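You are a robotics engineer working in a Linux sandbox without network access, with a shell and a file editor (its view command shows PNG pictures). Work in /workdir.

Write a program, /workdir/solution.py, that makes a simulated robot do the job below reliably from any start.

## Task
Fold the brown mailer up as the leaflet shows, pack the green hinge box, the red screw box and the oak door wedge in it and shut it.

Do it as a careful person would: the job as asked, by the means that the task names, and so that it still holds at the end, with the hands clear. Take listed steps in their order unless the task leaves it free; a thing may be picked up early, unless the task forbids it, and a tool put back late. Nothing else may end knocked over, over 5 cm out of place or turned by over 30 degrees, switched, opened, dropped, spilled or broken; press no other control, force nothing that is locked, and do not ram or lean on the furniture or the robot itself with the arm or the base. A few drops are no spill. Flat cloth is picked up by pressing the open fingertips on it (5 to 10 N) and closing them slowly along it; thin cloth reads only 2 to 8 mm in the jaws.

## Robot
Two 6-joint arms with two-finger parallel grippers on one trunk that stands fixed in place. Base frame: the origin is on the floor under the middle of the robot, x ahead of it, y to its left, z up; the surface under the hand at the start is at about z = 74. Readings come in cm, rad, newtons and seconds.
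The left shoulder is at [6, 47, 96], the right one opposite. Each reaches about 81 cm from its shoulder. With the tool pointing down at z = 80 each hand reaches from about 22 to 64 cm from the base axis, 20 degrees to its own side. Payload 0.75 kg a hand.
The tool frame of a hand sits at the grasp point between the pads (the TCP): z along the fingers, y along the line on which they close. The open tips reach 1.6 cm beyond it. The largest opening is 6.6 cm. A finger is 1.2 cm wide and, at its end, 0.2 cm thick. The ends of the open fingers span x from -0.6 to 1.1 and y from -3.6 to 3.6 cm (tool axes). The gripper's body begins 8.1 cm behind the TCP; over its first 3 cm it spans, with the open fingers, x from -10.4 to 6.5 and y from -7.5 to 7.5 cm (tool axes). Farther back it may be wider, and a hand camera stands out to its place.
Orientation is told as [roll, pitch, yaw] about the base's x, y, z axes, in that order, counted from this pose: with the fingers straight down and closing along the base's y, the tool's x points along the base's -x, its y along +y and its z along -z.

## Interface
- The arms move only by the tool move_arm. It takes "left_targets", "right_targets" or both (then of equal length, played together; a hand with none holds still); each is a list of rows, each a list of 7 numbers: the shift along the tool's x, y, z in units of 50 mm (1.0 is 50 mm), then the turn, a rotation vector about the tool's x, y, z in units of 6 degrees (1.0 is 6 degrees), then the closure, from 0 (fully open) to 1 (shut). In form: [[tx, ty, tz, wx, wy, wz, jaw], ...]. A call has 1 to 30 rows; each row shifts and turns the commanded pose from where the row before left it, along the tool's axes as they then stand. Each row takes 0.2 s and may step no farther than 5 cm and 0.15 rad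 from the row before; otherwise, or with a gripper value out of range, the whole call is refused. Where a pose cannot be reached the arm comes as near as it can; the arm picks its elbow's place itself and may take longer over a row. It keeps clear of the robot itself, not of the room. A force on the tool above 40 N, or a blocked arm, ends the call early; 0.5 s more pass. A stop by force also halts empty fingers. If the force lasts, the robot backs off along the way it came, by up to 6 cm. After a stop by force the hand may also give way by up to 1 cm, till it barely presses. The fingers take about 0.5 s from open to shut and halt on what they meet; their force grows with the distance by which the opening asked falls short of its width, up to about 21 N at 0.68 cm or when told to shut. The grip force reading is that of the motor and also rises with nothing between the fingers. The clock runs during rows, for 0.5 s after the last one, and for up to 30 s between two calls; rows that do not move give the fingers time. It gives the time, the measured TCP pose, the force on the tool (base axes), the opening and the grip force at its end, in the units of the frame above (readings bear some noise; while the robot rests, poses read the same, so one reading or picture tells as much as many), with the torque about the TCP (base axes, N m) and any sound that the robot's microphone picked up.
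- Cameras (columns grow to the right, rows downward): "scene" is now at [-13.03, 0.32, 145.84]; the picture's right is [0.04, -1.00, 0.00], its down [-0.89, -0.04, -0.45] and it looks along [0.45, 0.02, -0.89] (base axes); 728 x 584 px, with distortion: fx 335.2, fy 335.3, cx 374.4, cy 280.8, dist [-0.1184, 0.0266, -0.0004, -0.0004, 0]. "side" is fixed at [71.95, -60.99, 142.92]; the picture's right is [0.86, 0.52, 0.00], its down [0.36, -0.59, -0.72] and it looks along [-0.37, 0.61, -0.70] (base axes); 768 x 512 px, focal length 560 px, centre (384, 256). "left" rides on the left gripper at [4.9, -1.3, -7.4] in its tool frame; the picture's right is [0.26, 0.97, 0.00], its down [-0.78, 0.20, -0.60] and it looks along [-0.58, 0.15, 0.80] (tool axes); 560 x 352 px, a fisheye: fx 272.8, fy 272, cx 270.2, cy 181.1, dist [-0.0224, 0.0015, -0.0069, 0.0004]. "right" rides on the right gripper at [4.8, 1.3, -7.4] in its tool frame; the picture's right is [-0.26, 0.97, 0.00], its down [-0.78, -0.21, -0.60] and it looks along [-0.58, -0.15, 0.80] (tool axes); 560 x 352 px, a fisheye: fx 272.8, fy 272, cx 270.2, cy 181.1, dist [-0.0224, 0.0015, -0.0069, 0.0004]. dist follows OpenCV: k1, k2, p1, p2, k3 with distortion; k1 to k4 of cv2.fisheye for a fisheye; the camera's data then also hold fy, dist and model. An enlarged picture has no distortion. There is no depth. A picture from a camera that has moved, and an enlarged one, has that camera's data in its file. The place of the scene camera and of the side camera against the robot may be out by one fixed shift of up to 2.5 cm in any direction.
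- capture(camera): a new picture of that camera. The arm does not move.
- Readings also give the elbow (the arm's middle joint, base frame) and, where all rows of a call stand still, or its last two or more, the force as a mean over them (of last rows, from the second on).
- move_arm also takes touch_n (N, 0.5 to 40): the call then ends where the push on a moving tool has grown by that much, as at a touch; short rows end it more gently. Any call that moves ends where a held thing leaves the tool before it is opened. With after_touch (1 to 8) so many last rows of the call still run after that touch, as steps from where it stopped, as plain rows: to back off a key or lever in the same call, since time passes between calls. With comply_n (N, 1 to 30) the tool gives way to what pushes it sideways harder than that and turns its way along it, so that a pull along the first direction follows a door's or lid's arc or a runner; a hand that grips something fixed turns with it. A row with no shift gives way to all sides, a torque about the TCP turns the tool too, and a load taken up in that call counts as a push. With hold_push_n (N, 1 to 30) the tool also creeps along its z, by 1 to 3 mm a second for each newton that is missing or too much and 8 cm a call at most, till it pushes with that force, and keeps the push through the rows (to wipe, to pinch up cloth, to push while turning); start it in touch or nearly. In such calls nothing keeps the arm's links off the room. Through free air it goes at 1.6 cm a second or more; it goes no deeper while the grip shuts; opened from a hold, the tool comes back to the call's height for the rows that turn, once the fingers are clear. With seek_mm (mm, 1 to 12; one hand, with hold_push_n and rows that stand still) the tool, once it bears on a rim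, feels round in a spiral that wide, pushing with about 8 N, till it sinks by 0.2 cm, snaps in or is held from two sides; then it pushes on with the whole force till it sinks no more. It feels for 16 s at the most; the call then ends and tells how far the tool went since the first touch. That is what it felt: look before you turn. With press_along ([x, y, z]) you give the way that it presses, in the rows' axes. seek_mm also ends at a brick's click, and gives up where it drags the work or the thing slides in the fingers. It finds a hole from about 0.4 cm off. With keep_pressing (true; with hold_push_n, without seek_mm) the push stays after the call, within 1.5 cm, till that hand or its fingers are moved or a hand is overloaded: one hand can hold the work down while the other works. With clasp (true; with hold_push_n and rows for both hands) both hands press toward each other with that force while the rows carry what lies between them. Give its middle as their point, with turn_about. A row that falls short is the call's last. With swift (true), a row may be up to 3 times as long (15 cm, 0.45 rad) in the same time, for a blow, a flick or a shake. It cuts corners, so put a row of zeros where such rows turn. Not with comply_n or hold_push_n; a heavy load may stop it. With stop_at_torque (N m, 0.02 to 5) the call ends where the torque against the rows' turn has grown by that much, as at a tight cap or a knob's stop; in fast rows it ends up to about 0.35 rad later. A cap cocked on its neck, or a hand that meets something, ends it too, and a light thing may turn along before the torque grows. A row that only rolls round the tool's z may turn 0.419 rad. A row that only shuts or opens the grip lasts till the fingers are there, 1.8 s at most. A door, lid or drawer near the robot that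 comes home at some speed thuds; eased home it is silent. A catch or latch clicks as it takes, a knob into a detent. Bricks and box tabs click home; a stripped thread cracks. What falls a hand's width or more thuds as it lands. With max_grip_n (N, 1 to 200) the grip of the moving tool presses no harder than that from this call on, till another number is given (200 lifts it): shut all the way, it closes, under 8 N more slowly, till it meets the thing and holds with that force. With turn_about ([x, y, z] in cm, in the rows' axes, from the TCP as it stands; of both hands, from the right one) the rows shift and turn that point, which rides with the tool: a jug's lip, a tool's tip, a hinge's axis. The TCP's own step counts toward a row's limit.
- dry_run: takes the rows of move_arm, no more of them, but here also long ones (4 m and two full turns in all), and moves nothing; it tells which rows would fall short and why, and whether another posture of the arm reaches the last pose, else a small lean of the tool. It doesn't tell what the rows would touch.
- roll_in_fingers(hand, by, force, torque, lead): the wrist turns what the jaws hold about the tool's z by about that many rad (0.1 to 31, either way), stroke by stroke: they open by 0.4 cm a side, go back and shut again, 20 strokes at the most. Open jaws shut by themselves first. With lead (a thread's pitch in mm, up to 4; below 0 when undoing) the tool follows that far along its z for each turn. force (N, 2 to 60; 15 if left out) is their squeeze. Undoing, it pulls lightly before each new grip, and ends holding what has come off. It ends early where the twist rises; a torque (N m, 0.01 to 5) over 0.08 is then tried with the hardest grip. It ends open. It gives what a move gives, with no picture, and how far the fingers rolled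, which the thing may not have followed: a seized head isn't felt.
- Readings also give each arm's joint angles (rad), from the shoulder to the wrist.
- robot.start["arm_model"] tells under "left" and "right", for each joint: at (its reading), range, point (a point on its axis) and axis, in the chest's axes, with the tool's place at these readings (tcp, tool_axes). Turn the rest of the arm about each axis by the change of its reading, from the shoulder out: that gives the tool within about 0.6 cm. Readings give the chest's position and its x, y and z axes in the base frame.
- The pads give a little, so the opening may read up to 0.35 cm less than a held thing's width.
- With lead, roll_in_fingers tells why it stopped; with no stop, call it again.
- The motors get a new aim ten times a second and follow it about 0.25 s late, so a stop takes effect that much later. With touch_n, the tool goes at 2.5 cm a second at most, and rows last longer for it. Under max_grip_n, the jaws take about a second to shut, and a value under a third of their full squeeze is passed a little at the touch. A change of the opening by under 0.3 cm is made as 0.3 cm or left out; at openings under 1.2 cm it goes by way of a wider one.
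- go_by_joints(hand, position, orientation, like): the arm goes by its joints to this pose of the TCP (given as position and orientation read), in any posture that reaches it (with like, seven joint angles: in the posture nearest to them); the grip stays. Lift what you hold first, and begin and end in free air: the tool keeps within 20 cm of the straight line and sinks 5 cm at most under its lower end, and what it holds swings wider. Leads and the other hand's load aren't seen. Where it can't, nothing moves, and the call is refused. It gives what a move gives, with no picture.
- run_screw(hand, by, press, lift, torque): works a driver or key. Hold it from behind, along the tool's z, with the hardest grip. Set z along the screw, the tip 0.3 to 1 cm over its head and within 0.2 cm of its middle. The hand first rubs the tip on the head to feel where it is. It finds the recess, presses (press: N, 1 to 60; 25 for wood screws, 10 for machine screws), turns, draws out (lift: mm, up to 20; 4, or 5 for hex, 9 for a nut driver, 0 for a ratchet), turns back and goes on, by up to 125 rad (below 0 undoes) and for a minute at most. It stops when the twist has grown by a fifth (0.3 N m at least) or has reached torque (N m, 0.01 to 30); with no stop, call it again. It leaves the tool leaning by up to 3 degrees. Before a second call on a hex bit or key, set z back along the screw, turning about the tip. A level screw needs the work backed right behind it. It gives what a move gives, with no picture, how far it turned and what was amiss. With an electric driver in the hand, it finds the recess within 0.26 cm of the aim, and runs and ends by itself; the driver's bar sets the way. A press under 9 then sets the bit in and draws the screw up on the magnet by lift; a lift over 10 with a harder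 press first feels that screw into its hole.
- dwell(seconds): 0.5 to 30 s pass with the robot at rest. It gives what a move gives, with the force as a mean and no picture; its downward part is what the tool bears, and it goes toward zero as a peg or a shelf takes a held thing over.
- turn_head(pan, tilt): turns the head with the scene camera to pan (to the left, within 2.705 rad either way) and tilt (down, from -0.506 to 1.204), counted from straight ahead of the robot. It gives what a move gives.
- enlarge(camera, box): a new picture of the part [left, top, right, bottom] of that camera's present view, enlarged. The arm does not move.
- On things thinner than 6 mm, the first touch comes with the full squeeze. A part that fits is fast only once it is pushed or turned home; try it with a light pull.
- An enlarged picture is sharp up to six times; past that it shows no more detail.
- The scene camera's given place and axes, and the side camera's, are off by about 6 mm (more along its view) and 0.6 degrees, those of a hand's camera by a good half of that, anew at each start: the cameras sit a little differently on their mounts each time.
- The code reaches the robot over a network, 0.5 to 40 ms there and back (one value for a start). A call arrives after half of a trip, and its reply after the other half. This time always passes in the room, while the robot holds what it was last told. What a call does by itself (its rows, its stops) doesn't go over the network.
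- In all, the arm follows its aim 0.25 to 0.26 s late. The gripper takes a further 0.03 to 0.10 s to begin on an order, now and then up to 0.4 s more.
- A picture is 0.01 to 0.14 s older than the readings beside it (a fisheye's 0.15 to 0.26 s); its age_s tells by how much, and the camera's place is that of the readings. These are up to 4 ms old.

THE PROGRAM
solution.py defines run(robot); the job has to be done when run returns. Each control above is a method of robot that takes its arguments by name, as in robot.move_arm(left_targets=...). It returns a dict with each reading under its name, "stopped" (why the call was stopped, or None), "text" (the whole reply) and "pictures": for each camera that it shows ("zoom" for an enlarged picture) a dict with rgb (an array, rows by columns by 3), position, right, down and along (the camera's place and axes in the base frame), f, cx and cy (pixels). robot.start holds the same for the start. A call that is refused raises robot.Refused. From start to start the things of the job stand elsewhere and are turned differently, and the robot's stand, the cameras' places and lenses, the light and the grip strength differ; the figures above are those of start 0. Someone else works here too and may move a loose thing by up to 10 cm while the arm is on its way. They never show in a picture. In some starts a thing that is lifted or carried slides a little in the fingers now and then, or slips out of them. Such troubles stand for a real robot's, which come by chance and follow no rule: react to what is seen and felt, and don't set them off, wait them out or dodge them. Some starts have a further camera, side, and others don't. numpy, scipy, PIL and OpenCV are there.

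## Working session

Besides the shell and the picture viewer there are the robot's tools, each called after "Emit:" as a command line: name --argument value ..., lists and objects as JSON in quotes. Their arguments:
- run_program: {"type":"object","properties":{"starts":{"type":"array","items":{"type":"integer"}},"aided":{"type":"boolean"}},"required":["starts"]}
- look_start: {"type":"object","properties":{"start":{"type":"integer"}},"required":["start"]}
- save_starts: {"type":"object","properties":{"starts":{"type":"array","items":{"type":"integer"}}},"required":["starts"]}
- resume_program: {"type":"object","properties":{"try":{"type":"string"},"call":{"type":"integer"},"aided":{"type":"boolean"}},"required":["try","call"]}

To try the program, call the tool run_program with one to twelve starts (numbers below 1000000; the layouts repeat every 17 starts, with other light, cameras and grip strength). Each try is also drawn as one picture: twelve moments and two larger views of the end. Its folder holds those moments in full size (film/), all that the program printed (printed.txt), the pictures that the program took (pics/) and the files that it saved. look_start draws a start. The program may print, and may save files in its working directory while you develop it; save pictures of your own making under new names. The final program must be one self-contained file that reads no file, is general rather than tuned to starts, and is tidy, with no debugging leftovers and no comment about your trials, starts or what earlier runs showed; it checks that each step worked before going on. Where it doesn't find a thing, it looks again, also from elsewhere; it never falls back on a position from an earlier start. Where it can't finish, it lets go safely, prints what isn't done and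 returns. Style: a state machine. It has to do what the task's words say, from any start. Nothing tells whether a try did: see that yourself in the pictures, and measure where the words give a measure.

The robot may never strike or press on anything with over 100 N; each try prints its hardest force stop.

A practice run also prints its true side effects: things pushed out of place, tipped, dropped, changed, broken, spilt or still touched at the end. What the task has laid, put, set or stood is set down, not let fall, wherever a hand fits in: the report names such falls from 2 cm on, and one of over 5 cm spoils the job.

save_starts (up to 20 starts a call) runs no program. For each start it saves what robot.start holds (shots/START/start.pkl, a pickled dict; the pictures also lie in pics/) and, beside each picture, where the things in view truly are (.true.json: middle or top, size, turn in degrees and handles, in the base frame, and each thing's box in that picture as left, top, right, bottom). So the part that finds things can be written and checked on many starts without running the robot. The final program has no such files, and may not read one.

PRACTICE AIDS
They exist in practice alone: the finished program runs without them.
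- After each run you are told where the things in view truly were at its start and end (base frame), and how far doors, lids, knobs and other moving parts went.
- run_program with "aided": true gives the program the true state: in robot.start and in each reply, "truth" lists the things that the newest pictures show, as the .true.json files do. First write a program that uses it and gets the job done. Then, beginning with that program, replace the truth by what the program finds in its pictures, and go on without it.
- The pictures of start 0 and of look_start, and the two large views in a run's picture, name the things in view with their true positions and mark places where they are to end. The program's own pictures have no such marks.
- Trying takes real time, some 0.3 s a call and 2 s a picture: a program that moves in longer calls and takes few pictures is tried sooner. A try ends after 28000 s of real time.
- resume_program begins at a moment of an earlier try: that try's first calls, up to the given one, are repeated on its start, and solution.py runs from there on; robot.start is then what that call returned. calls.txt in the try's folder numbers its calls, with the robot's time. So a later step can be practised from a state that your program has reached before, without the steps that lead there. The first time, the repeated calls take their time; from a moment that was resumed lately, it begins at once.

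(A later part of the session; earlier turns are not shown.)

View /workdir/v/a.png

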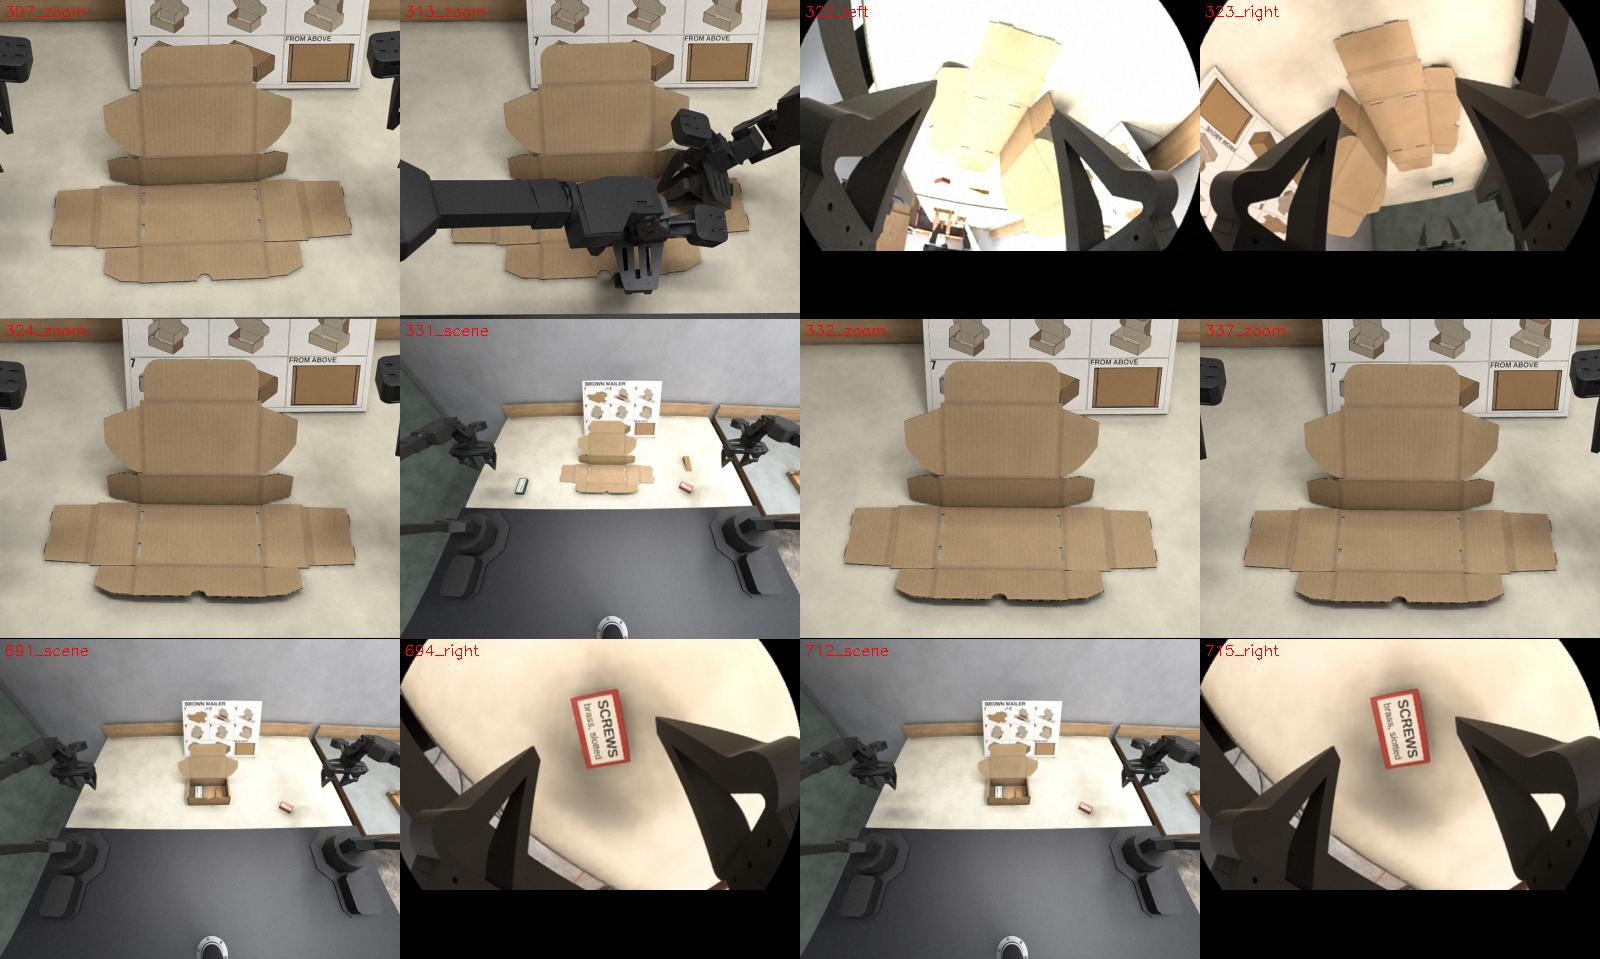

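Emit:
run_program --starts '[2008,2009,2011,2014,2016,2017,2018,2020,2007,2010]'

```text
start 2008: the program ran to its end; ended at 1070 s after 586 calls; force stops 0; side effects: none; picture: runs/092_start2008/film.png
truly, at the start (base frame, cm): brown mailer middle [33.5, -12.2, 74.1], turned -72.0 degrees; green hinge box middle [35.2, 24.6, 74.9], turned -57.0 degrees; brown mailer inside top [33.9, -12.1, 74.3], turned -72.0 degrees; red screw box middle [56.3, -50.2, 74.9], turned -22.0 degrees; oak door wedge middle [28.8, -42.9, 74.9], turned -35.0 degrees; brown mailer left outer wall middle [29.5, -0.1, 74.1], turned to -0.0 degrees (shut 90.0, open 0.0); brown mailer left wall top middle [28.4, 3.2, 74.1], turned to 0.0 degrees (shut 90.0, open 0.0); brown mailer left front ear middle [21.6, -3.8, 74.1], turned to -0.0 degrees (shut 90.0, open 0.0); brown mailer left inner wall middle [27.4, 6.5, 74.1], turned to 0.0 degrees (shut 90.0, open 0.0); brown mailer left back ear middle [38.1, 1.6, 74.1], turned to 0.0 degrees (shut 90.0, open 0.0); brown mailer front wall middle [25.1, -15.0, 74.1], turned to 0.0 degrees (shut 90.0, open 0.0); brown mailer back wall middle [41.9, -9.5, 74.1], turned to -0.0 degrees (shut 90.0, open 0.0); brown mailer left lid wing middle [46.7, 3.5, 74.1], turned to 0.0 degrees (shut 90.0, open 0.0); brown mailer lid middle [50.1, -6.8, 74.1], turned to -0.0 degrees (shut 90.0, open 0.0); brown mailer right inner wall middle [39.6, -30.9, 74.1], turned to 0.0 degrees (shut 90.0, open 0.0); brown mailer right front ear middle [28.9, -26.1, 74.1], turned to -0.0 degrees (shut 90.0, open 0.0)
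truly, at the end (base frame, cm): brown mailer middle [36.0, -0.8, 74.1], turned -90.0 degrees; green hinge box middle [37.1, 3.8, 75.2], turned -180.0 degrees; brown mailer inside top [36.4, -0.8, 74.3], turned -90.0 degrees; red screw box middle [35.7, -1.8, 75.2], turned -179.0 degrees; oak door wedge middle [36.0, -6.6, 75.2], turned 179.0 degrees; brown mailer right wall top middle [36.1, -10.0, 80.5], turned to 89.0 degrees (shut 90.0, open 0.0); brown mailer right front ear middle [32.9, -10.1, 77.2], turned to 89.5 degrees (shut 90.0, open 0.0); brown mailer right outer wall middle [36.1, -10.4, 77.3], turned to 89.6 degrees (shut 90.0, open 0.0); brown mailer right inner wall middle [36.1, -9.7, 77.4], turned to 91.3 degrees (shut 90.0, open 0.0); brown mailer right lid wing middle [36.2, -9.3, 77.9], turned to 87.9 degrees (shut 90.0, open 0.0); brown mailer left wall top middle [35.9, 8.5, 80.5], turned to 87.6 degrees (shut 90.0, open 0.0); brown mailer right back ear middle [39.2, -10.0, 77.1], turned to 89.5 degrees (shut 90.0, open 0.0); brown mailer left front ear middle [32.8, 8.5, 77.2], turned to 89.5 degrees (shut 90.0, open 0.0); brown mailer left outer wall middle [35.9, 8.8, 77.3], turned to 89.6 degrees (shut 90.0, open 0.0); brown mailer left inner wall middle [35.9, 8.1, 77.4], turned to 91.8 degrees (shut 90.0, open 0.0); brown mailer left lid wing middle [36.1, 7.7, 77.9], turned to 89.0 degrees (shut 90.0, open 0.0)
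truly, parts that move: brown mailer left outer wall turns from 90 (shut) to 0 (open) degrees: -0 at the start, -0.1 to 90.4 on the way, 89.6 at the end; brown mailer left wall top turns from 90 (shut) to 0 (open) degrees: 0 at the start, -0.6 to 89.4 on the way, 87.6 at the end; brown mailer left front ear turns from 90 (shut) to 0 (open) degrees: -0 at the start, -22.4 to 150 on the way, 89.5 at the end; brown mailer left inner wall turns from 90 (shut) to 0 (open) degrees: 0 at the start, -0.1 to 112.4 on the way, 91.8 at the end; brown mailer left back ear turns from 90 (shut) to 0 (open) degrees: 0 at the start, -34.4 to 157.4 on the way, 89.5 at the end; brown mailer front wall turns from 90 (shut) to 0 (open) degrees: 0 at the start, 0 to 146.2 on the way, 89.3 at the end; brown mailer back wall turns from 90 (shut) to 0 (open) degrees: -0 at the start, -0.1 to 149.8 on the way, 91 at the end; brown mailer left lid wing turns from 90 (shut) to 0 (open) degrees: 0 at the start, -15.1 to 90.2 on the way, 89 at the end

start 2009: the program ran to its end; ended at 1114 s after 632 calls; force stops 0; side effects: none; picture: runs/092_start2009/film.png
truly, at the start (base frame, cm): brown mailer middle [30.2, -7.9, 74.1], turned -69.0 degrees; green hinge box middle [38.0, 30.5, 74.9], turned 81.0 degrees; brown mailer inside top [30.6, -7.8, 74.3], turned -69.0 degrees; red screw box middle [24.0, -28.1, 74.9], turned 94.0 degrees; oak door wedge middle [51.1, -32.6, 74.9], turned 99.0 degrees; brown mailer right inner wall middle [37.2, -26.3, 74.1], turned to 0.0 degrees (shut 90.0, open 0.0); brown mailer right wall top middle [36.0, -23.1, 74.1], turned to 0.0 degrees (shut 90.0, open 0.0); brown mailer right outer wall middle [34.7, -19.8, 74.1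], turned to -0.0 degrees (shut 90.0, open 0.0); brown mailer right front ear middle [26.3, -22.0, 74.1], turned to -0.0 degrees (shut 90.0, open 0.0); brown mailer left back ear middle [34.1, 6.2, 74.1], turned to 0.0 degrees (shut 90.0, open 0.0); brown mailer left lid wing middle [42.7, 8.4, 74.1], turned to 0.0 degrees (shut 90.0, open 0.0); brown mailer left outer wall middle [25.6, 4.0, 74.1], turned to -0.0 degrees (shut 90.0, open 0.0); brown mailer back wall middle [38.4, -4.8, 74.1], turned to -0.0 degrees (shut 90.0, open 0.0); brown mailer right back ear middle [42.5, -15.8, 74.1], turned to 0.0 degrees (shut 90.0, open 0.0); brown mailer left wall top middle [24.4, 7.3, 74.1], turned to 0.0 degrees (shut 90.0, open 0.0); brown mailer lid middle [46.5, -1.7, 74.1], turned to -0.0 degrees (shut 90.0, open 0.0)
truly, at the end (base frame, cm): brown mailer middle [36.6, -0.8, 74.1], turned -91.0 degrees; green hinge box middle [37.5, 4.0, 75.2], turned -1.0 degrees; brown mailer inside top [37.0, -0.8, 74.3], turned -91.0 degrees; red screw box middle [36.8, -1.6, 75.2], turned -1.0 degrees; oak door wedge middle [36.8, -6.2, 75.2], turned -1.0 degrees; brown mailer right wall top middle [36.4, -10.0, 80.5], turned to 88.7 degrees (shut 90.0, open 0.0); brown mailer right front ear middle [33.2, -9.9, 77.2], turned to 89.5 degrees (shut 90.0, open 0.0); brown mailer right outer wall middle [36.4, -10.4, 77.3], turned to 89.6 degrees (shut 90.0, open 0.0); brown mailer right inner wall middle [36.4, -9.7, 77.4], turned to 91.2 degrees (shut 90.0, open 0.0); brown mailer right lid wing middle [36.5, -9.3, 77.9], turned to 88.5 degrees (shut 90.0, open 0.0); brown mailer right back ear middle [39.5, -10.1, 77.1], turned to 89.5 degrees (shut 90.0, open 0.0); brown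 mailer left wall top middle [36.8, 8.5, 80.5], turned to 90.4 degrees (shut 90.0, open 0.0); brown mailer left front ear middle [33.7, 8.6, 77.2], turned to 89.5 degrees (shut 90.0, open 0.0); brown mailer left outer wall middle [36.8, 8.8, 77.3], turned to 89.6 degrees (shut 90.0, open 0.0); brown mailer left inner wall middle [36.8, 8.1, 77.3], turned to 89.0 degrees (shut 90.0, open 0.0); brown mailer left lid wing middle [36.9, 7.7, 77.9], turned to 89.0 degrees (shut 90.0, open 0.0)
truly, parts that move: brown mailer right inner wall turns from 90 (shut) to 0 (open) degrees: 0 at the start, 0 to 109.4 on the way, 91.2 at the end; brown mailer right wall top turns from 90 (shut) to 0 (open) degrees: 0 at the start, -0.1 to 89.1 on the way, 88.7 at the end; brown mailer right outer wall turns from 90 (shut) to 0 (open) degrees: -0 at the start, -0.1 to 90.4 on the way, 89.6 at the end; brown mailer right front ear turns from 90 (shut) to 0 (open) degrees: -0 at the start, -33.1 to 146.9 on the way, 89.5 at the end; brown mailer left back ear turns from 90 (shut) to 0 (open) degrees: 0 at the start, -31.9 to 150.5 on the way, 89.5 at the end; brown mailer left lid wing turns from 90 (shut) to 0 (open) degrees: 0 at the start, -13.6 to 91.3 on the way, 89 at the end; brown mailer left outer wall turns from 90 (shut) to 0 (open) degrees: -0 at the start, -0.1 to 90.4 on the way, 89.6 at the end; brown mailer back wall turns from 90 (shut) to 0 (open) degrees: -0 at the start, -0 to 149.4 on the way, 91 at the end

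start 2011: the program ran to its end; ended at 1091 s after 615 calls; force stops 0; side effects: none; picture: runs/092_start2011/film.png
truly, at the start (base frame, cm): brown mailer middle [29.8, -7.0, 74.1], turned -79.0 degrees; green hinge box middle [30.5, 29.2, 74.9], turned -118.0 degrees; brown mailer inside top [30.2, -6.9, 74.3], turned -79.0 degrees; red screw box middle [37.9, -42.3, 74.9], turned -9.0 degrees; oak door wedge middle [25.5, -35.6, 74.9], turned 133.0 degrees; brown mailer right inner wall middle [33.4, -26.3, 74.1], turned to 0.0 degrees (shut 90.0, open 0.0); brown mailer right wall top middle [32.8, -23.0, 74.1], turned to 0.0 degrees (shut 90.0, open 0.0); brown mailer left outer wall middle [27.4, 5.5, 74.1], turned to -0.0 degrees (shut 90.0, open 0.0); brown mailer right back ear middle [40.5, -16.9, 74.1], turned to 0.0 degrees (shut 90.0, open 0.0); brown mailer left wall top middle [26.7, 8.9, 74.1], turned to 0.0 degrees (shut 90.0, open 0.0); brown mailer right outer wall middle [32.1, -19.5, 74.1], turned to -0.0 degrees (shut 90.0, open 0.0); brown mailer left back ear middle [36.1, 6.1, 74.1], turned to 0.0 degrees (shut 90.0, open 0.0); brown mailer left inner wall middle [26.1, 12.3, 74.1], turned to 0.0 degrees (shut 90.0, open 0.0); brown mailer left front ear middle [19.1, 2.9, 74.1], turned to -0.0 degrees (shut 90.0, open 0.0); brown mailer right lid wing middle [48.9, -14.4, 74.1], turned to 0.0 degrees (shut 90.0, open 0.0); brown mailer back wall middle [38.4, -5.4, 74.1], turned to -0.0 degrees (shut 90.0, open 0.0)
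truly, at the end (base frame, cm): brown mailer middle [36.3, -1.4, 74.1], turned -92.0 degrees; green hinge box middle [37.2, 3.0, 75.2], turned 177.0 degrees; brown mailer inside top [36.7, -1.4, 74.3], turned -92.0 degrees; red screw box middle [35.9, -2.3, 75.2], turned 178.0 degrees; oak door wedge middle [35.8, -7.1, 75.2], turned 0.0 degrees; brown mailer right wall top middle [36.1, -10.6, 80.5], turned to 89.5 degrees (shut 90.0, open 0.0); brown mailer right front ear middle [32.9, -10.5, 77.2], turned to 89.5 degrees (shut 90.0, open 0.0); brown mailer right outer wall middle [36.0, -11.0, 77.3], turned to 89.6 degrees (shut 90.0, open 0.0); brown mailer right inner wall middle [36.1, -10.3, 77.4], turned to 90.7 degrees (shut 90.0, open 0.0); brown mailer right lid wing middle [36.2, -9.9, 77.9], turned to 88.2 degrees (shut 90.0, open 0.0); brown mailer left wall top middle [36.6, 7.9, 80.5], turned to 88.9 degrees (shut 90.0, open 0.0); brown mailer left front ear middle [33.4, 8.0, 77.2], turned to 89.5 degrees (shut 90.0, open 0.0); brown mailer left outer wall middle [36.6, 8.2, 77.3], turned to 89.6 degrees (shut 90.0, open 0.0); brown mailer left inner wall middle [36.6, 7.5, 77.4], turned to 90.5 degrees (shut 90.0, open 0.0); brown mailer left lid wing middle [36.7, 7.1, 77.9], turned to 89.0 degrees (shut 90.0, open 0.0); brown mailer left back ear middle [39.7, 7.8, 77.1], turned to 89.5 degrees (shut 90.0, open 0.0)
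truly, parts that move: brown mailer right inner wall turns from 90 (shut) to 0 (open) degrees: 0 at the start, 0 to 109.6 on the way, 90.7 at the end; brown mailer right wall top turns from 90 (shut) to 0 (open) degrees: 0 at the start, 0 to 90 on the way, 89.5 at the end; brown mailer left outer wall turns from 90 (shut) to 0 (open) degrees: -0 at the start, -0.1 to 90.3 on the way, 89.6 at the end; brown mailer right back ear turns from 90 (shut) to 0 (open) degrees: 0 at the start, -17.1 to 151 on the way, 89.5 at the end; brown mailer left wall top turns from 90 (shut) to 0 (open) degrees: 0 at the start, 0 to 90.2 on the way, 88.9 at the end; brown mailer right outer wall turns from 90 (shut) to 0 (open) degrees: -0 at the start, -0 to 90.4 on the way, 89.6 at the end; brown mailer left back ear turns from 90 (shut) to 0 (open) degrees: 0 at the start, -30 to 155.3 on the way, 89.5 at the end; brown mailer left inner wall turns from 90 (shut) to 0 (open) degrees: 0 at the start, 0 to 108.8 on the way, 90.5 at the end

start 2014: the program ran to its end; ended at 1114 s after 604 calls; force stops 0; side effects: none; picture: runs/092_start2014/film.png
truly, at the start (base frame, cm): brown mailer middle [30.6, -17.4, 74.1], turned -56.0 degrees; green hinge box middle [29.1, 25.2, 74.9], turned 167.0 degrees; brown mailer inside top [30.9, -17.2, 74.3], turned -56.0 degrees; red screw box middle [41.7, -42.2, 74.9], turned 121.0 degrees; oak door wedge middle [29.1, -48.5, 74.9], turned 144.0 degrees; brown mailer left back ear middle [31.1, -2.8, 74.1], turned to 0.0 degrees (shut 90.0, open 0.0); brown mailer left outer wall middle [23.4, -6.9, 74.1], turned to -0.0 degrees (shut 90.0, open 0.0); brown mailer left wall top middle [21.4, -4.0, 74.1],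 turned to 0.0 degrees (shut 90.0, open 0.0); brown mailer left inner wall middle [19.5, -1.2, 74.1], turned to 0.0 degrees (shut 90.0, open 0.0); brown mailer left lid wing middle [38.9, 1.4, 74.1], turned to 0.0 degrees (shut 90.0, open 0.0); brown mailer back wall middle [37.9, -12.4, 74.1], turned to -0.0 degrees (shut 90.0, open 0.0); brown mailer left front ear middle [16.8, -12.6, 74.1], turned to -0.0 degrees (shut 90.0, open 0.0); brown mailer lid middle [45.0, -7.5, 74.1], turned to -0.0 degrees (shut 90.0, open 0.0); brown mailer front wall middle [23.4, -22.3, 74.1], turned to 0.0 degrees (shut 90.0, open 0.0); brown mailer tuck flap middle [51.8, -2.8, 74.1], turned to -0.0 degrees (shut 90.0, open 0.0); brown mailer right front ear middle [30.1, -32.0, 74.1], turned to -0.0 degrees (shut 90.0, open 0.0)
truly, at the end (base frame, cm): brown mailer middle [37.0, -0.9, 74.1], turned -91.0 degrees; green hinge box middle [37.3, 3.7, 75.2], turned -1.0 degrees; red screw box middle [36.6, -1.6, 75.2], turned -2.0 degrees; oak door wedge middle [36.9, -6.1, 75.2], turned 0.0 degrees; brown mailer right wall top middle [36.9, -10.2, 80.4], turned to 90.8 degrees (shut 90.0, open 0.0); brown mailer right front ear middle [33.7, -10.2, 77.2], turned to 89.5 degrees (shut 90.0, open 0.0); brown mailer right outer wall middle [36.9, -10.5, 77.3], turned to 89.6 degrees (shut 90.0, open 0.0); brown mailer left wall top middle [37.1, 8.3, 80.5], turned to 89.2 degrees (shut 90.0, open 0.0); brown mailer right inner wall middle [36.9, -9.8, 77.3], turned to 89.0 degrees (shut 90.0, open 0.0); brown mailer right lid wing middle [37.0, -9.4, 77.9], turned to 88.5 degrees (shut 90.0, open 0.0); brown mailer left front ear middle [33.9, 8.4, 77.2], turned to 89.5 degrees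 (shut 90.0, open 0.0); brown mailer left outer wall middle [37.1, 8.7, 77.3], turned to 89.6 degrees (shut 90.0, open 0.0); brown mailer left inner wall middle [37.1, 8.0, 77.4], turned to 90.2 degrees (shut 90.0, open 0.0); brown mailer left lid wing middle [37.2, 7.6, 77.9], turned to 89.0 degrees (shut 90.0, open 0.0); brown mailer left back ear middle [40.2, 8.3, 77.1], turned to 89.5 degrees (shut 90.0, open 0.0)
truly, parts that move: brown mailer left back ear turns from 90 (shut) to 0 (open) degrees: 0 at the start, -31.7 to 155.3 on the way, 89.5 at the end; brown mailer left outer wall turns from 90 (shut) to 0 (open) degrees: -0 at the start, -0.1 to 90.4 on the way, 89.6 at the end; brown mailer left wall top turns from 90 (shut) to 0 (open) degrees: 0 at the start, -0.5 to 93.3 on the way, 89.2 at the end; brown mailer left inner wall turns from 90 (shut) to 0 (open) degrees: 0 at the start, 0 to 108.5 on the way, 90.2 at the end; brown mailer left lid wing turns from 90 (shut) to 0 (open) degrees: 0 at the start, -15.8 to 91.3 on the way, 89 at the end; brown mailer back wall turns from 90 (shut) to 0 (open) degrees: -0 at the start, -0 to 149 on the way, 91 at the end; brown mailer left front ear turns from 90 (shut) to 0 (open) degrees: -0 at the start, -43.6 to 150.6 on the way, 89.5 at the end; brown mailer lid turns from 90 (shut) to 0 (open) degrees: -0 at the start, -44.6 to 91.5 on the way, 91.5 at the end

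start 2016: the program ran to its end; ended at 1034 s after 579 calls; force stops 0; side effects: none; picture: runs/092_start2016/film.png
truly, at the start (base frame, cm): brown mailer middle [36.0, -6.6, 74.1], turned -109.0 degrees; green hinge box middle [25.1, 37.7, 74.9], turned -169.0 degrees; brown mailer inside top [36.4, -6.7, 74.3], turned -109.0 degrees; red screw box middle [39.1, -27.7, 74.9], turned 135.0 degrees; oak door wedge middle [27.3, -39.4, 74.9], turned -94.0 degrees; brown mailer left outer wall middle [40.1, 5.5, 74.1], turned to -0.0 degrees (shut 90.0, open 0.0); brown mailer left front ear middle [31.6, 7.3, 74.1], turned to -0.0 degrees (shut 90.0, open 0.0); brown mailer left wall top middle [41.2, 8.8, 74.1], turned to 0.0 degrees (shut 90.0, open 0.0); brown mailer front wall middle [27.7, -3.8, 74.1], turned to 0.0 degrees (shut 90.0, open 0.0); brown mailer left inner wall middle [42.3, 12.0, 74.1], turned to 0.0 degrees (shut 90.0, open 0.0); brown mailer left back ear middle [48.0, 1.8, 74.1], turned to 0.0 degrees (shut 90.0, open 0.0); brown mailer back wall middle [44.4, -9.4, 74.1], turned to -0.0 degrees (shut 90.0, open 0.0); brown mailer right inner wall middle [29.7, -25.2, 74.1], turned to 0.0 degrees (shut 90.0, open 0.0); brown mailer right back ear middle [40.5, -20.5, 74.1], turned to 0.0 degrees (shut 90.0, open 0.0); brown mailer right wall top middle [30.8, -22.0, 74.1], turned to -0.0 degrees (shut 90.0, open 0.0); brown mailer right front ear middle [24.1, -14.9, 74.1], turned to -0.0 degrees (shut 90.0, open 0.0)
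truly, at the end (base frame, cm): brown mailer middle [36.8, -0.7, 74.1], turned -90.0 degrees; green hinge box middle [37.4, 4.1, 75.2], turned 0.0 degrees; brown mailer inside top [37.2, -0.7, 74.3], turned -90.0 degrees; red screw box middle [36.9, -1.4, 75.2], turned -1.0 degrees; oak door wedge middle [36.7, -6.1, 75.2], turned -179.0 degrees; brown mailer right wall top middle [36.8, -10.0, 80.5], turned to 88.2 degrees (shut 90.0, open 0.0); brown mailer right front ear middle [33.6, -9.9, 77.2], turned to 89.5 degrees (shut 90.0, open 0.0); brown mailer right outer wall middle [36.8, -10.3, 77.3], turned to 89.6 degrees (shut 90.0, open 0.0); brown mailer right inner wall middle [36.8, -9.6, 77.4], turned to 91.5 degrees (shut 90.0, open 0.0); brown mailer right lid wing middle [36.9, -9.2, 77.9], turned to 88.6 degrees (shut 90.0, open 0.0); brown mailer right back ear middle [39.9, -10.0, 77.1], turned to 89.5 degrees (shut 90.0, open 0.0); brown mailer left wall top middle [36.9, 8.6, 80.5], turned to 86.5 degrees (shut 90.0, open 0.0); brown mailer left front ear middle [33.7, 8.6, 77.2], turned to 89.5 degrees (shut 90.0, open 0.0); brown mailer left outer wall middle [36.9, 8.9, 77.3], turned to 89.6 degrees (shut 90.0, open 0.0); brown mailer left inner wall middle [36.9, 8.2, 77.4], turned to 92.9 degrees (shut 90.0, open 0.0); brown mailer left lid wing middle [37.0, 7.8, 77.9], turned to 89.0 degrees (shut 90.0, open 0.0)
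truly, parts that move: brown mailer left outer wall turns from 90 (shut) to 0 (open) degrees: -0 at the start, -0.1 to 90 on the way, 89.6 at the end; brown mailer left front ear turns from 90 (shut) to 0 (open) degrees: -0 at the start, -39.5 to 149.3 on the way, 89.5 at the end; brown mailer left wall top turns from 90 (shut) to 0 (open) degrees: 0 at the start, -0.3 to 88.5 on the way, 86.5 at the end; brown mailer front wall turns from 90 (shut) to 0 (open) degrees: 0 at the start, 0 to 149.8 on the way, 89.4 at the end; brown mailer left inner wall turns from 90 (shut) to 0 (open) degrees: 0 at the start, 0 to 108.7 on the way, 92.9 at the end; brown mailer left back ear turns from 90 (shut) to 0 (open) degrees: 0 at the start, -31 to 151.8 on the way, 89.5 at the end; brown mailer back wall turns from 90 (shut) to 0 (open) degrees: -0 at the start, -0 to 149.2 on the way, 91 at the end; brown mailer right inner wall turns from 90 (shut) to 0 (open) degrees: 0 at the start, 0 to 109 on the way, 91.5 at the end

start 2017: the program ran to its end; ended at 1155 s after 648 calls; force stops 1, the hardest at 40 N; side effects: none; picture: runs/092_start2017/film.png
truly, at the start (base frame, cm): brown mailer middle [33.0, -2.6, 74.1], turned -102.0 degrees; green hinge box middle [23.7, 29.1, 74.9], turned 166.0 degrees; brown mailer inside top [33.4, -2.7, 74.3], turned -102.0 degrees; red screw box middle [52.8, -38.0, 74.9], turned -134.0 degrees; oak door wedge middle [38.0, -35.9, 74.9], turned -71.0 degrees; brown mailer left outer wall middle [35.8, 9.9, 74.1], turned to -0.0 degrees (shut 90.0, open 0.0); brown mailer left back ear middle [44.0, 7.0, 74.1], turned to 0.0 degrees (shut 90.0, open 0.0); brown mailer left wall top middle [36.5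, 13.3, 74.1], turned to 0.0 degrees (shut 90.0, open 0.0); brown mailer left front ear middle [27.1, 10.7, 74.1], turned to -0.0 degrees (shut 90.0, open 0.0); brown mailer back wall middle [41.6, -4.5, 74.1], turned to -0.0 degrees (shut 90.0, open 0.0); brown mailer front wall middle [24.4, -0.7, 74.1], turned to 0.0 degrees (shut 90.0, open 0.0); brown mailer left inner wall middle [37.3, 16.6, 74.1], turned to 0.0 degrees (shut 90.0, open 0.0); brown mailer left lid wing middle [52.4, 4.2, 74.1], turned to 0.0 degrees (shut 90.0, open 0.0); brown mailer lid middle [50.1, -6.3, 74.1], turned to -0.0 degrees (shut 90.0, open 0.0); brown mailer right outer wall middle [30.3, -15.0, 74.1], turned to -0.0 degrees (shut 90.0, open 0.0); brown mailer right back ear middle [38.9, -15.9, 74.1], turned to 0.0 degrees (shut 90.0, open 0.0)
truly, at the end (base frame, cm): brown mailer middle [36.2, -1.1, 74.1], turned -90.0 degrees; green hinge box middle [36.7, 3.6, 75.2], turned 0.0 degrees; brown mailer inside top [36.6, -1.1, 74.3], turned -90.0 degrees; red screw box middle [36.6, -1.5, 75.2], turned -180.0 degrees; oak door wedge middle [36.5, -6.1, 75.2], turned 180.0 degrees; brown mailer right wall top middle [36.2, -10.4, 80.5], turned to 89.0 degrees (shut 90.0, open 0.0); brown mailer right front ear middle [33.0, -10.4, 77.2], turned to 89.5 degrees (shut 90.0, open 0.0); brown mailer right outer wall middle [36.2, -10.7, 77.3], turned to 89.6 degrees (shut 90.0, open 0.0); brown mailer right inner wall middle [36.2, -10.0, 77.4], turned to 91.4 degrees (shut 90.0, open 0.0); brown mailer right lid wing middle [36.3, -9.6, 77.9], turned to 87.9 degrees (shut 90.0, open 0.0); brown mailer left wall top middle [36.2, 8.2, 80.5], turned to 88.4 degrees (shut 90.0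, open 0.0); brown mailer right back ear middle [39.3, -10.4, 77.1], turned to 89.5 degrees (shut 90.0, open 0.0); brown mailer left front ear middle [33.1, 8.2, 77.2], turned to 89.5 degrees (shut 90.0, open 0.0); brown mailer left outer wall middle [36.2, 8.5, 77.3], turned to 89.6 degrees (shut 90.0, open 0.0); brown mailer left inner wall middle [36.2, 7.8, 77.4], turned to 90.9 degrees (shut 90.0, open 0.0); brown mailer left lid wing middle [36.4, 7.4, 77.9], turned to 89.0 degrees (shut 90.0, open 0.0)
truly, parts that move: brown mailer left outer wall turns from 90 (shut) to 0 (open) degrees: -0 at the start, -0 to 90.4 on the way, 89.6 at the end; brown mailer left back ear turns from 90 (shut) to 0 (open) degrees: 0 at the start, -30 to 153.7 on the way, 89.5 at the end; brown mailer left wall top turns from 90 (shut) to 0 (open) degrees: 0 at the start, 0 to 90.3 on the way, 88.4 at the end; brown mailer left front ear turns from 90 (shut) to 0 (open) degrees: -0 at the start, -30.2 to 150.5 on the way, 89.5 at the end; brown mailer back wall turns from 90 (shut) to 0 (open) degrees: -0 at the start, -0.6 to 148.8 on the way, 90.4 at the end; brown mailer front wall turns from 90 (shut) to 0 (open) degrees: 0 at the start, 0 to 147.6 on the way, 89.3 at the end; brown mailer left inner wall turns from 90 (shut) to 0 (open) degrees: 0 at the start, 0 to 108.4 on the way, 90.9 at the end; brown mailer left lid wing turns from 90 (shut) to 0 (open) degrees: 0 at the start, -16 to 91.8 on the way, 89 at the end
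slide_blank: stopped in row 4 (right hand): the force on the tool passed its limit at 40 N (the readings are from after the stop); the commanded pose is now the measured one

start 2018: the program ran to its end; ended at 1103 s after 627 calls; force stops 0; side effects: none; picture: runs/092_start2018/film.png
truly, at the start (base frame, cm): brown mailer middle [35.3, -6.4, 74.1], turned -109.0 degrees; green hinge box middle [37.1, 24.8, 74.9], turned 102.0 degrees; brown mailer inside top [35.7, -6.5, 74.3], turned -109.0 degrees; red screw box middle [24.1, -33.1, 74.9], turned -84.0 degrees; oak door wedge middle [34.1, -36.4, 74.9], turned 25.0 degrees; brown mailer left front ear middle [30.9, 7.5, 74.2], turned to -0.0 degrees (shut 90.0, open 0.0); brown mailer left outer wall middle [39.5, 5.6, 74.1], turned to -0.0 degrees (shut 90.0, open 0.0); brown mailer left wall top middle [40.6, 8.9, 74.1], turned to 0.0 degrees (shut 90.0, open 0.0); brown mailer left inner wall middle [41.7, 12.2, 74.1], turned to 0.0 degrees (shut 90.0, open 0.0); brown mailer right back ear middle [39.6, -20.3, 74.1], turned to 0.0 degrees (shut 90.0, open 0.0); brown mailer front wall middle [27.0, -3.5, 74.2], turned to -0.0 degrees (shut 90.0, open 0.0); brown mailer left back ear middle [47.3, 1.9, 74.1], turned to 0.0 degrees (shut 90.0, open 0.0); brown mailer right inner wall middle [28.9, -25.0, 74.1], turned to 0.0 degrees (shut 90.0, open 0.0); brown mailer right lid wing middle [48.3, -22.3, 74.1], turned to 0.0 degrees (shut 90.0, open 0.0); brown mailer right wall top middle [30.0, -21.8, 74.1], turned to 0.0 degrees (shut 90.0, open 0.0); brown mailer right outer wall middle [31.1, -18.5, 74.1], turned to 0.0 degrees (shut 90.0, open 0.0)
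truly, at the end (base frame, cm): brown mailer middle [36.5, -0.9, 74.1], turned -90.0 degrees; green hinge box middle [37.4, 3.9, 75.2], turned 0.0 degrees; brown mailer inside top [36.9, -0.9, 74.3], turned -90.0 degrees; red screw box middle [36.8, -1.7, 75.2], turned -179.0 degrees; oak door wedge middle [36.9, -6.2, 75.2], turned -180.0 degrees; brown mailer right wall top middle [36.4, -10.2, 80.5], turned to 89.2 degrees (shut 90.0, open 0.0); brown mailer right front ear middle [33.3, -10.2, 77.2], turned to 89.5 degrees (shut 90.0, open 0.0); brown mailer right outer wall middle [36.4, -10.5, 77.3], turned to 89.6 degrees (shut 90.0, open 0.0); brown mailer right inner wall middle [36.4, -9.9, 77.4], turned to 91.2 degrees (shut 90.0, open 0.0); brown mailer right lid wing middle [36.6, -9.4, 77.9], turned to 88.0 degrees (shut 90.0, open 0.0); brown mailer left wall top middle [36.5, 8.4, 80.5], turned to 87.2 degrees (shut 90.0, open 0.0); brown mailer right back ear middle [39.5, -10.2, 77.1], turned to 89.5 degrees (shut 90.0, open 0.0); brown mailer left front ear middle [33.3, 8.4, 77.2], turned to 89.5 degrees (shut 90.0, open 0.0); brown mailer left outer wall middle [36.5, 8.7, 77.3], turned to 89.6 degrees (shut 90.0, open 0.0); brown mailer left inner wall middle [36.5, 8.0, 77.4], turned to 92.1 degrees (shut 90.0, open 0.0); brown mailer left lid wing middle [36.6, 7.6, 77.9], turned to 89.0 degrees (shut 90.0, open 0.0)
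truly, parts that move: brown mailer left front ear turns from 90 (shut) to 0 (open) degrees: -0 at the start, -32.4 to 146.8 on the way, 89.5 at the end; brown mailer left outer wall turns from 90 (shut) to 0 (open) degrees: -0 at the start, -0 to 90.4 on the way, 89.6 at the end; brown mailer left wall top turns from 90 (shut) to 0 (open) degrees: 0 at the start, 0 to 88.5 on the way, 87.2 at the end; brown mailer left inner wall turns from 90 (shut) to 0 (open) degrees: 0 at the start, -0.1 to 109.8 on the way, 92.1 at the end; brown mailer right back ear turns from 90 (shut) to 0 (open) degrees: 0 at the start, -19.1 to 152.8 on the way, 89.5 at the end; brown mailer front wall turns from 90 (shut) to 0 (open) degrees: -0 at the start, -0 to 148.1 on the way, 89.3 at the end; brown mailer left back ear turns from 90 (shut) to 0 (open) degrees: 0 at the start, -32.5 to 153.9 on the way, 89.5 at the end; brown mailer right inner wall turns from 90 (shut) to 0 (open) degrees: 0 at the start, 0 to 109.2 on the way, 91.2 at the end
set_aside: the thing has slipped out

start 2020: the program ran to its end; ended at 1123 s after 647 calls; force stops 0; side effects: none; picture: runs/092_start2020/film.png
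truly, at the start (base frame, cm): brown mailer middle [33.1, -19.5, 74.1], turned -76.0 degrees; green hinge box middle [30.4, 32.0, 74.9], turned 167.0 degrees; brown mailer inside top [33.5, -19.4, 74.3], turned -76.0 degrees; red screw box middle [51.7, -32.1, 74.9], turned 167.0 degrees; oak door wedge middle [54.7, -42.8, 74.9], turned 35.0 degrees; brown mailer left inner wall middle [28.2, -0.5, 74.1], turned to 0.0 degrees (shut 90.0, open 0.0); brown mailer left wall top middle [29.1, -3.8, 74.1], turned to 0.0 degrees (shut 90.0, open 0.0); brown mailer left outer wall middle [30.0, -7.2, 74.1], turned to -0.0 degrees (shut 90.0, open 0.0); brown mailer left back ear middle [38.6, -6.0, 74.1], turned to 0.0 degrees (shut 90.0, open 0.0); brown mailer left front ear middle [21.8, -10.3, 74.1], turned to -0.0 degrees (shut 90.0, open 0.0); brown mailer right inner wall middle [38.1, -38.6, 74.1], turned to 0.0 degrees (shut 90.0, open 0.0); brown mailer right wall top middle [37.2, -35.2, 74.1], turned to 0.0 degrees (shut 90.0, open 0.0); brown mailer right outer wall middle [36.3, -31.9, 74.1], turned to -0.0 degrees (shut 90.0, open 0.0); brown mailer right front ear middle [27.7, -33.1, 74.1], turned to -0.0 degrees (shut 90.0, open 0.0); brown mailer right back ear middle [44.5, -28.7, 74.1], turned to 0.0 degrees (shut 90.0, open 0.0); brown mailer left lid wing middle [47.4, -4.7, 74.1], turned to 0.0 degrees (shut 90.0, open 0.0)
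truly, at the end (base frame, cm): brown mailer middle [36.8, -0.1, 74.1], turned -89.0 degrees; green hinge box middle [37.4, 4.6, 75.2], turned 2.0 degrees; brown mailer inside top [37.2, -0.1, 74.3], turned -89.0 degrees; red screw box middle [36.4, -0.8, 75.2], turned -1.0 degrees; oak door wedge middle [37.7, -6.8, 75.2], turned 5.0 degrees; brown mailer right wall top middle [37.0, -9.4, 80.5], turned to 87.7 degrees (shut 90.0, open 0.0); brown mailer right front ear middle [33.8, -9.4, 77.2], turned to 89.5 degrees (shut 90.0, open 0.0); brown mailer right outer wall middle [37.0, -9.7, 77.3], turned to 89.6 degrees (shut 90.0, open 0.0); brown mailer right inner wall middle [37.0, -9.0, 77.4], turned to 92.3 degrees (shut 90.0, open 0.0); brown mailer left wall top middle [36.6, 9.1, 80.5], turned to 88.6 degrees (shut 90.0, open 0.0); brown mailer right lid wing middle [37.1, -8.6, 77.9], turned to 88.4 degrees (shut 90.0, open 0.0); brown mailer right back ear middle [40.1, -9.3, 77.1], turned to 89.5 degrees (shut 90.0, open 0.0); brown mailer left front ear middle [33.5, 9.1, 77.2], turned to 89.5 degrees (shut 90.0, open 0.0); brown mailer left outer wall middle [36.6, 9.5, 77.3], turned to 89.6 degrees (shut 90.0, open 0.0); brown mailer left inner wall middle [36.6, 8.8, 77.4], turned to 90.8 degrees (shut 90.0, open 0.0); brown mailer left lid wing middle [36.8, 8.4, 77.9], turned to 89.0 degrees (shut 90.0, open 0.0)
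truly, parts that move: brown mailer left inner wall turns from 90 (shut) to 0 (open) degrees: 0 at the start, 0 to 113.1 on the way, 90.8 at the end; brown mailer left wall top turns from 90 (shut) to 0 (open) degrees: 0 at the start, -0.4 to 89.8 on the way, 88.6 at the end; brown mailer left outer wall turns from 90 (shut) to 0 (open) degrees: -0 at the start, -0.1 to 90.4 on the way, 89.6 at the end; brown mailer left back ear turns from 90 (shut) to 0 (open) degrees: 0 at the start, -31.5 to 154 on the way, 89.5 at the end; brown mailer left front ear turns from 90 (shut) to 0 (open) degrees: -0 at the start, -24 to 147.5 on the way, 89.5 at the end; brown mailer right inner wall turns from 90 (shut) to 0 (open) degrees: 0 at the start, 0 to 109.3 on the way, 92.3 at the end; brown mailer right wall top turns from 90 (shut) to 0 (open) degrees: 0 at the start, 0 to 88.3 on the way, 87.7 at the end; brown mailer right outer wall turns from 90 (shut) to 0 (open) degrees: -0 at the start, -0 to 90.4 on the way, 89.6 at the end
set_aside: the thing has slipped out
pack: the thing has slipped out

start 2007: the program ran to its end; ended at 1203 s after 708 calls; force stops 0; side effects: none; picture: runs/092_start2007/film.png
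truly, at the start (base frame, cm): brown mailer middle [50.9, -0.6, 74.1], turned 88.0 degrees; green hinge box middle [43.8, 22.9, 74.9], turned -96.0 degrees; brown mailer inside top [50.5, -0.6, 74.3], turned 88.0 degrees; red screw box middle [30.9, -27.8, 74.9], turned -154.0 degrees; oak door wedge middle [52.3, -35.0, 74.9], turned 153.0 degrees; brown mailer right lid wing middle [33.7, 10.7, 74.1], turned to 0.0 degrees (shut 90.0, open 0.0); brown mailer lid middle [33.4, -0.1, 74.1], turned to -0.0 degrees (shut 90.0, open 0.0); brown mailer right back ear middle [42.5, 11.4, 74.1], turned to 0.0 degrees (shut 90.0, open 0.0); brown mailer left inner wall middle [50.3, -20.3, 74.1], turned to 0.0 degrees (shut 90.0, open 0.0); brown mailer back wall middle [42.1, -0.4, 74.1], turned to -0.0 degrees (shut 90.0, open 0.0); brown mailer tuck flap middle [25.2, 0.1, 74.1], turned to -0.0 degrees (shut 90.0, open 0.0); brown mailer left wall top middle [50.4, -16.8, 74.1], turned to 0.0 degrees (shut 90.0, open 0.0); brown mailer right outer wall middle [51.2, 12.1, 74.1], turned to -0.0 degrees (shut 90.0, open 0.0); brown mailer left lid wing middle [33.1, -10.9, 74.1], turned to 0.0 degrees (shut 90.0, open 0.0); brown mailer left outer wall middle [50.5, -13.4, 74.1], turned to -0.0 degrees (shut 90.0, open 0.0); brown mailer right wall top middle [51.3, 15.6, 74.1], turned to 0.0 degrees (shut 90.0, open 0.0)
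truly, at the end (base frame, cm): brown mailer middle [35.9, -1.1, 74.1], turned -91.0 degrees; green hinge box middle [36.7, 3.7, 75.2], turned 180.0 degrees; brown mailer inside top [36.3, -1.1, 74.3], turned -91.0 degrees; red screw box middle [36.3, -1.9, 75.2], turned 0.0 degrees; oak door wedge middle [36.0, -6.4, 75.2], turned 1.0 degrees; brown mailer right wall top middle [35.8, -10.4, 80.5], turned to 87.8 degrees (shut 90.0, open 0.0); brown mailer right front ear middle [32.6, -10.3, 77.2], turned to 89.5 degrees (shut 90.0, open 0.0); brown mailer right outer wall middle [35.8, -10.7, 77.3], turned to 89.6 degrees (shut 90.0, open 0.0); brown mailer right inner wall middle [35.8, -10.0, 77.4], turned to 91.7 degrees (shut 90.0, open 0.0); brown mailer left wall top middle [36.0, 8.2, 80.5], turned to 87.1 degrees (shut 90.0, open 0.0); brown mailer right lid wing middle [35.9, -9.6, 77.9], turned to 88.8 degrees (shut 90.0, open 0.0); brown mailer right back ear middle [38.9, -10.4, 77.1], turned to 89.5 degrees (shut 90.0, open 0.0); brown mailer left front ear middle [32.8, 8.2, 77.2], turned to 89.5 degrees (shut 90.0, open 0.0); brown mailer left outer wall middle [36.0, 8.5, 77.3], turned to 89.6 degrees (shut 90.0, open 0.0); brown mailer left inner wall middle [36.0, 7.8, 77.4], turned to 92.3 degrees (shut 90.0, open 0.0); brown mailer left lid wing middle [36.1, 7.4, 77.9], turned to 89.0 degrees (shut 90.0, open 0.0)
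truly, parts that move: brown mailer right lid wing turns from 90 (shut) to 0 (open) degrees: 0 at the start, -1.5 to 91.9 on the way, 88.8 at the end; brown mailer lid turns from 90 (shut) to 0 (open) degrees: -0 at the start, -43.5 to 91.5 on the way, 91.5 at the end; brown mailer right back ear turns from 90 (shut) to 0 (open) degrees: 0 at the start, -17.1 to 155.6 on the way, 89.5 at the end; brown mailer left inner wall turns from 90 (shut) to 0 (open) degrees: 0 at the start, 0 to 109.2 on the way, 92.3 at the end; brown mailer back wall turns from 90 (shut) to 0 (open) degrees: -0 at the start, -0.1 to 148.6 on the way, 91 at the end; brown mailer tuck flap turns from 90 (shut) to 0 (open) degrees: -0 at the start, -1.1 to 116.4 on the way, 88.1 at the end; brown mailer left wall top turns from 90 (shut) to 0 (open) degrees: 0 at the start, -0.3 to 88.4 on the way, 87.1 at the end; brown mailer right outer wall turns from 90 (shut) to 0 (open) degrees: -0 at the start, -0 to 90.4 on the way, 89.6 at the end
set_aside: the thing has slipped out

start 2010: the program ran to its end; ended at 1108 s after 617 calls; force stops 0; side effects: none; picture: runs/092_start2010/film.png
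truly, at the start (base frame, cm): brown mailer middle [35.0, -6.9, 74.1], turned -73.0 degrees; green hinge box middle [48.1, 24.5, 74.9], turned -3.0 degrees; brown mailer inside top [35.4, -6.7, 74.3], turned -73.0 degrees; red screw box middle [53.1, -33.1, 74.9], turned 8.0 degrees; oak door wedge middle [51.8, -24.4, 74.9], turned -90.0 degrees; brown mailer left outer wall middle [31.3, 5.3, 74.1], turned to -0.0 degrees (shut 90.0, open 0.0); brown mailer left back ear middle [39.9, 6.9, 74.1], turned to 0.0 degrees (shut 90.0, open 0.0); brown mailer left wall top middle [30.3, 8.7, 74.1], turned to 0.0 degrees (shut 90.0, open 0.0); brown mailer left inner wall middle [29.3, 12.0, 74.1], turned to 0.0 degrees (shut 90.0, open 0.0); brown mailer back wall middle [43.4, -4.3, 74.1], turned to -0.0 degrees (shut 90.0, open 0.0); brown mailer left front ear middle [23.3, 1.9, 74.1], turned to -0.0 degrees (shut 90.0, open 0.0); brown mailer left lid wing middle [48.6, 8.5, 74.1], turned to 0.0 degrees (shut 90.0, open 0.0); brown mailer front wall middle [26.6, -9.4, 74.1], turned to 0.0 degrees (shut 90.0, open 0.0); brown mailer lid middle [51.7, -1.8, 74.1], turned to -0.0 degrees (shut 90.0, open 0.0); brown mailer right outer wall middle [38.7, -19.1, 74.1], turned to -0.0 degrees (shut 90.0, open 0.0); brown mailer right wall top middle [39.7, -22.4, 74.1], turned to 0.0 degrees (shut 90.0, open 0.0)
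truly, at the end (base frame, cm): brown mailer middle [36.4, -1.2, 74.1], turned -91.0 degrees; green hinge box middle [36.8, 3.5, 75.2], turned 179.0 degrees; brown mailer inside top [36.8, -1.2, 74.3], turned -91.0 degrees; red screw box middle [36.3, -2.1, 75.2], turned 178.0 degrees; oak door wedge middle [36.5, -6.8, 75.2], turned -180.0 degrees; brown mailer right wall top middle [36.2, -10.4, 80.5], turned to 88.8 degrees (shut 90.0, open 0.0); brown mailer right front ear middle [33.0, -10.3, 77.2], turned to 89.5 degrees (shut 90.0, open 0.0); brown mailer right outer wall middle [36.2, -10.8, 77.3], turned to 89.6 degrees (shut 90.0, open 0.0); brown mailer right inner wall middle [36.2, -10.1, 77.4], turned to 91.4 degrees (shut 90.0, open 0.0); brown mailer left wall top middle [36.6, 8.1, 80.5], turned to 87.0 degrees (shut 90.0, open 0.0); brown mailer right lid wing middle [36.3, -9.7, 77.9], turned to 88.1 degrees (shut 90.0, open 0.0); brown mailer right back ear middle [39.3, -10.5, 77.1], turned to 89.5 degrees (shut 90.0, open 0.0); brown mailer left front ear middle [33.4, 8.2, 77.2], turned to 89.5 degrees (shut 90.0, open 0.0); brown mailer left outer wall middle [36.6, 8.4, 77.3], turned to 89.6 degrees (shut 90.0, open 0.0); brown mailer left inner wall middle [36.6, 7.7, 77.4], turned to 92.4 degrees (shut 90.0, open 0.0); brown mailer left lid wing middle [36.7, 7.3, 77.9], turned to 89.0 degrees (shut 90.0, open 0.0)
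truly, parts that move: brown mailer left outer wall turns from 90 (shut) to 0 (open) degrees: -0 at the start, -0.1 to 90.4 on the way, 89.6 at the end; brown mailer left back ear turns from 90 (shut) to 0 (open) degrees: 0 at the start, -31 to 153.5 on the way, 89.5 at the end; brown mailer left wall top turns from 90 (shut) to 0 (open) degrees: 0 at the start, -0.4 to 88.8 on the way, 87 at the end; brown mailer left inner wall turns from 90 (shut) to 0 (open) degrees: 0 at the start, 0 to 110.5 on the way, 92.4 at the end; brown mailer back wall turns from 90 (shut) to 0 (open) degrees: -0 at the start, -0 to 148.9 on the way, 90.8 at the end; brown mailer left front ear turns from 90 (shut) to 0 (open) degrees: -0 at the start, -32.4 to 152.6 on the way, 89.5 at the end; brown mailer left lid wing turns from 90 (shut) to 0 (open) degrees: 0 at the start, -15.1 to 91.1 on the way, 89 at the end; brown mailer front wall turns from 90 (shut) to 0 (open) degrees: 0 at the start, 0 to 148.1 on the way, 89.3 at the end
```

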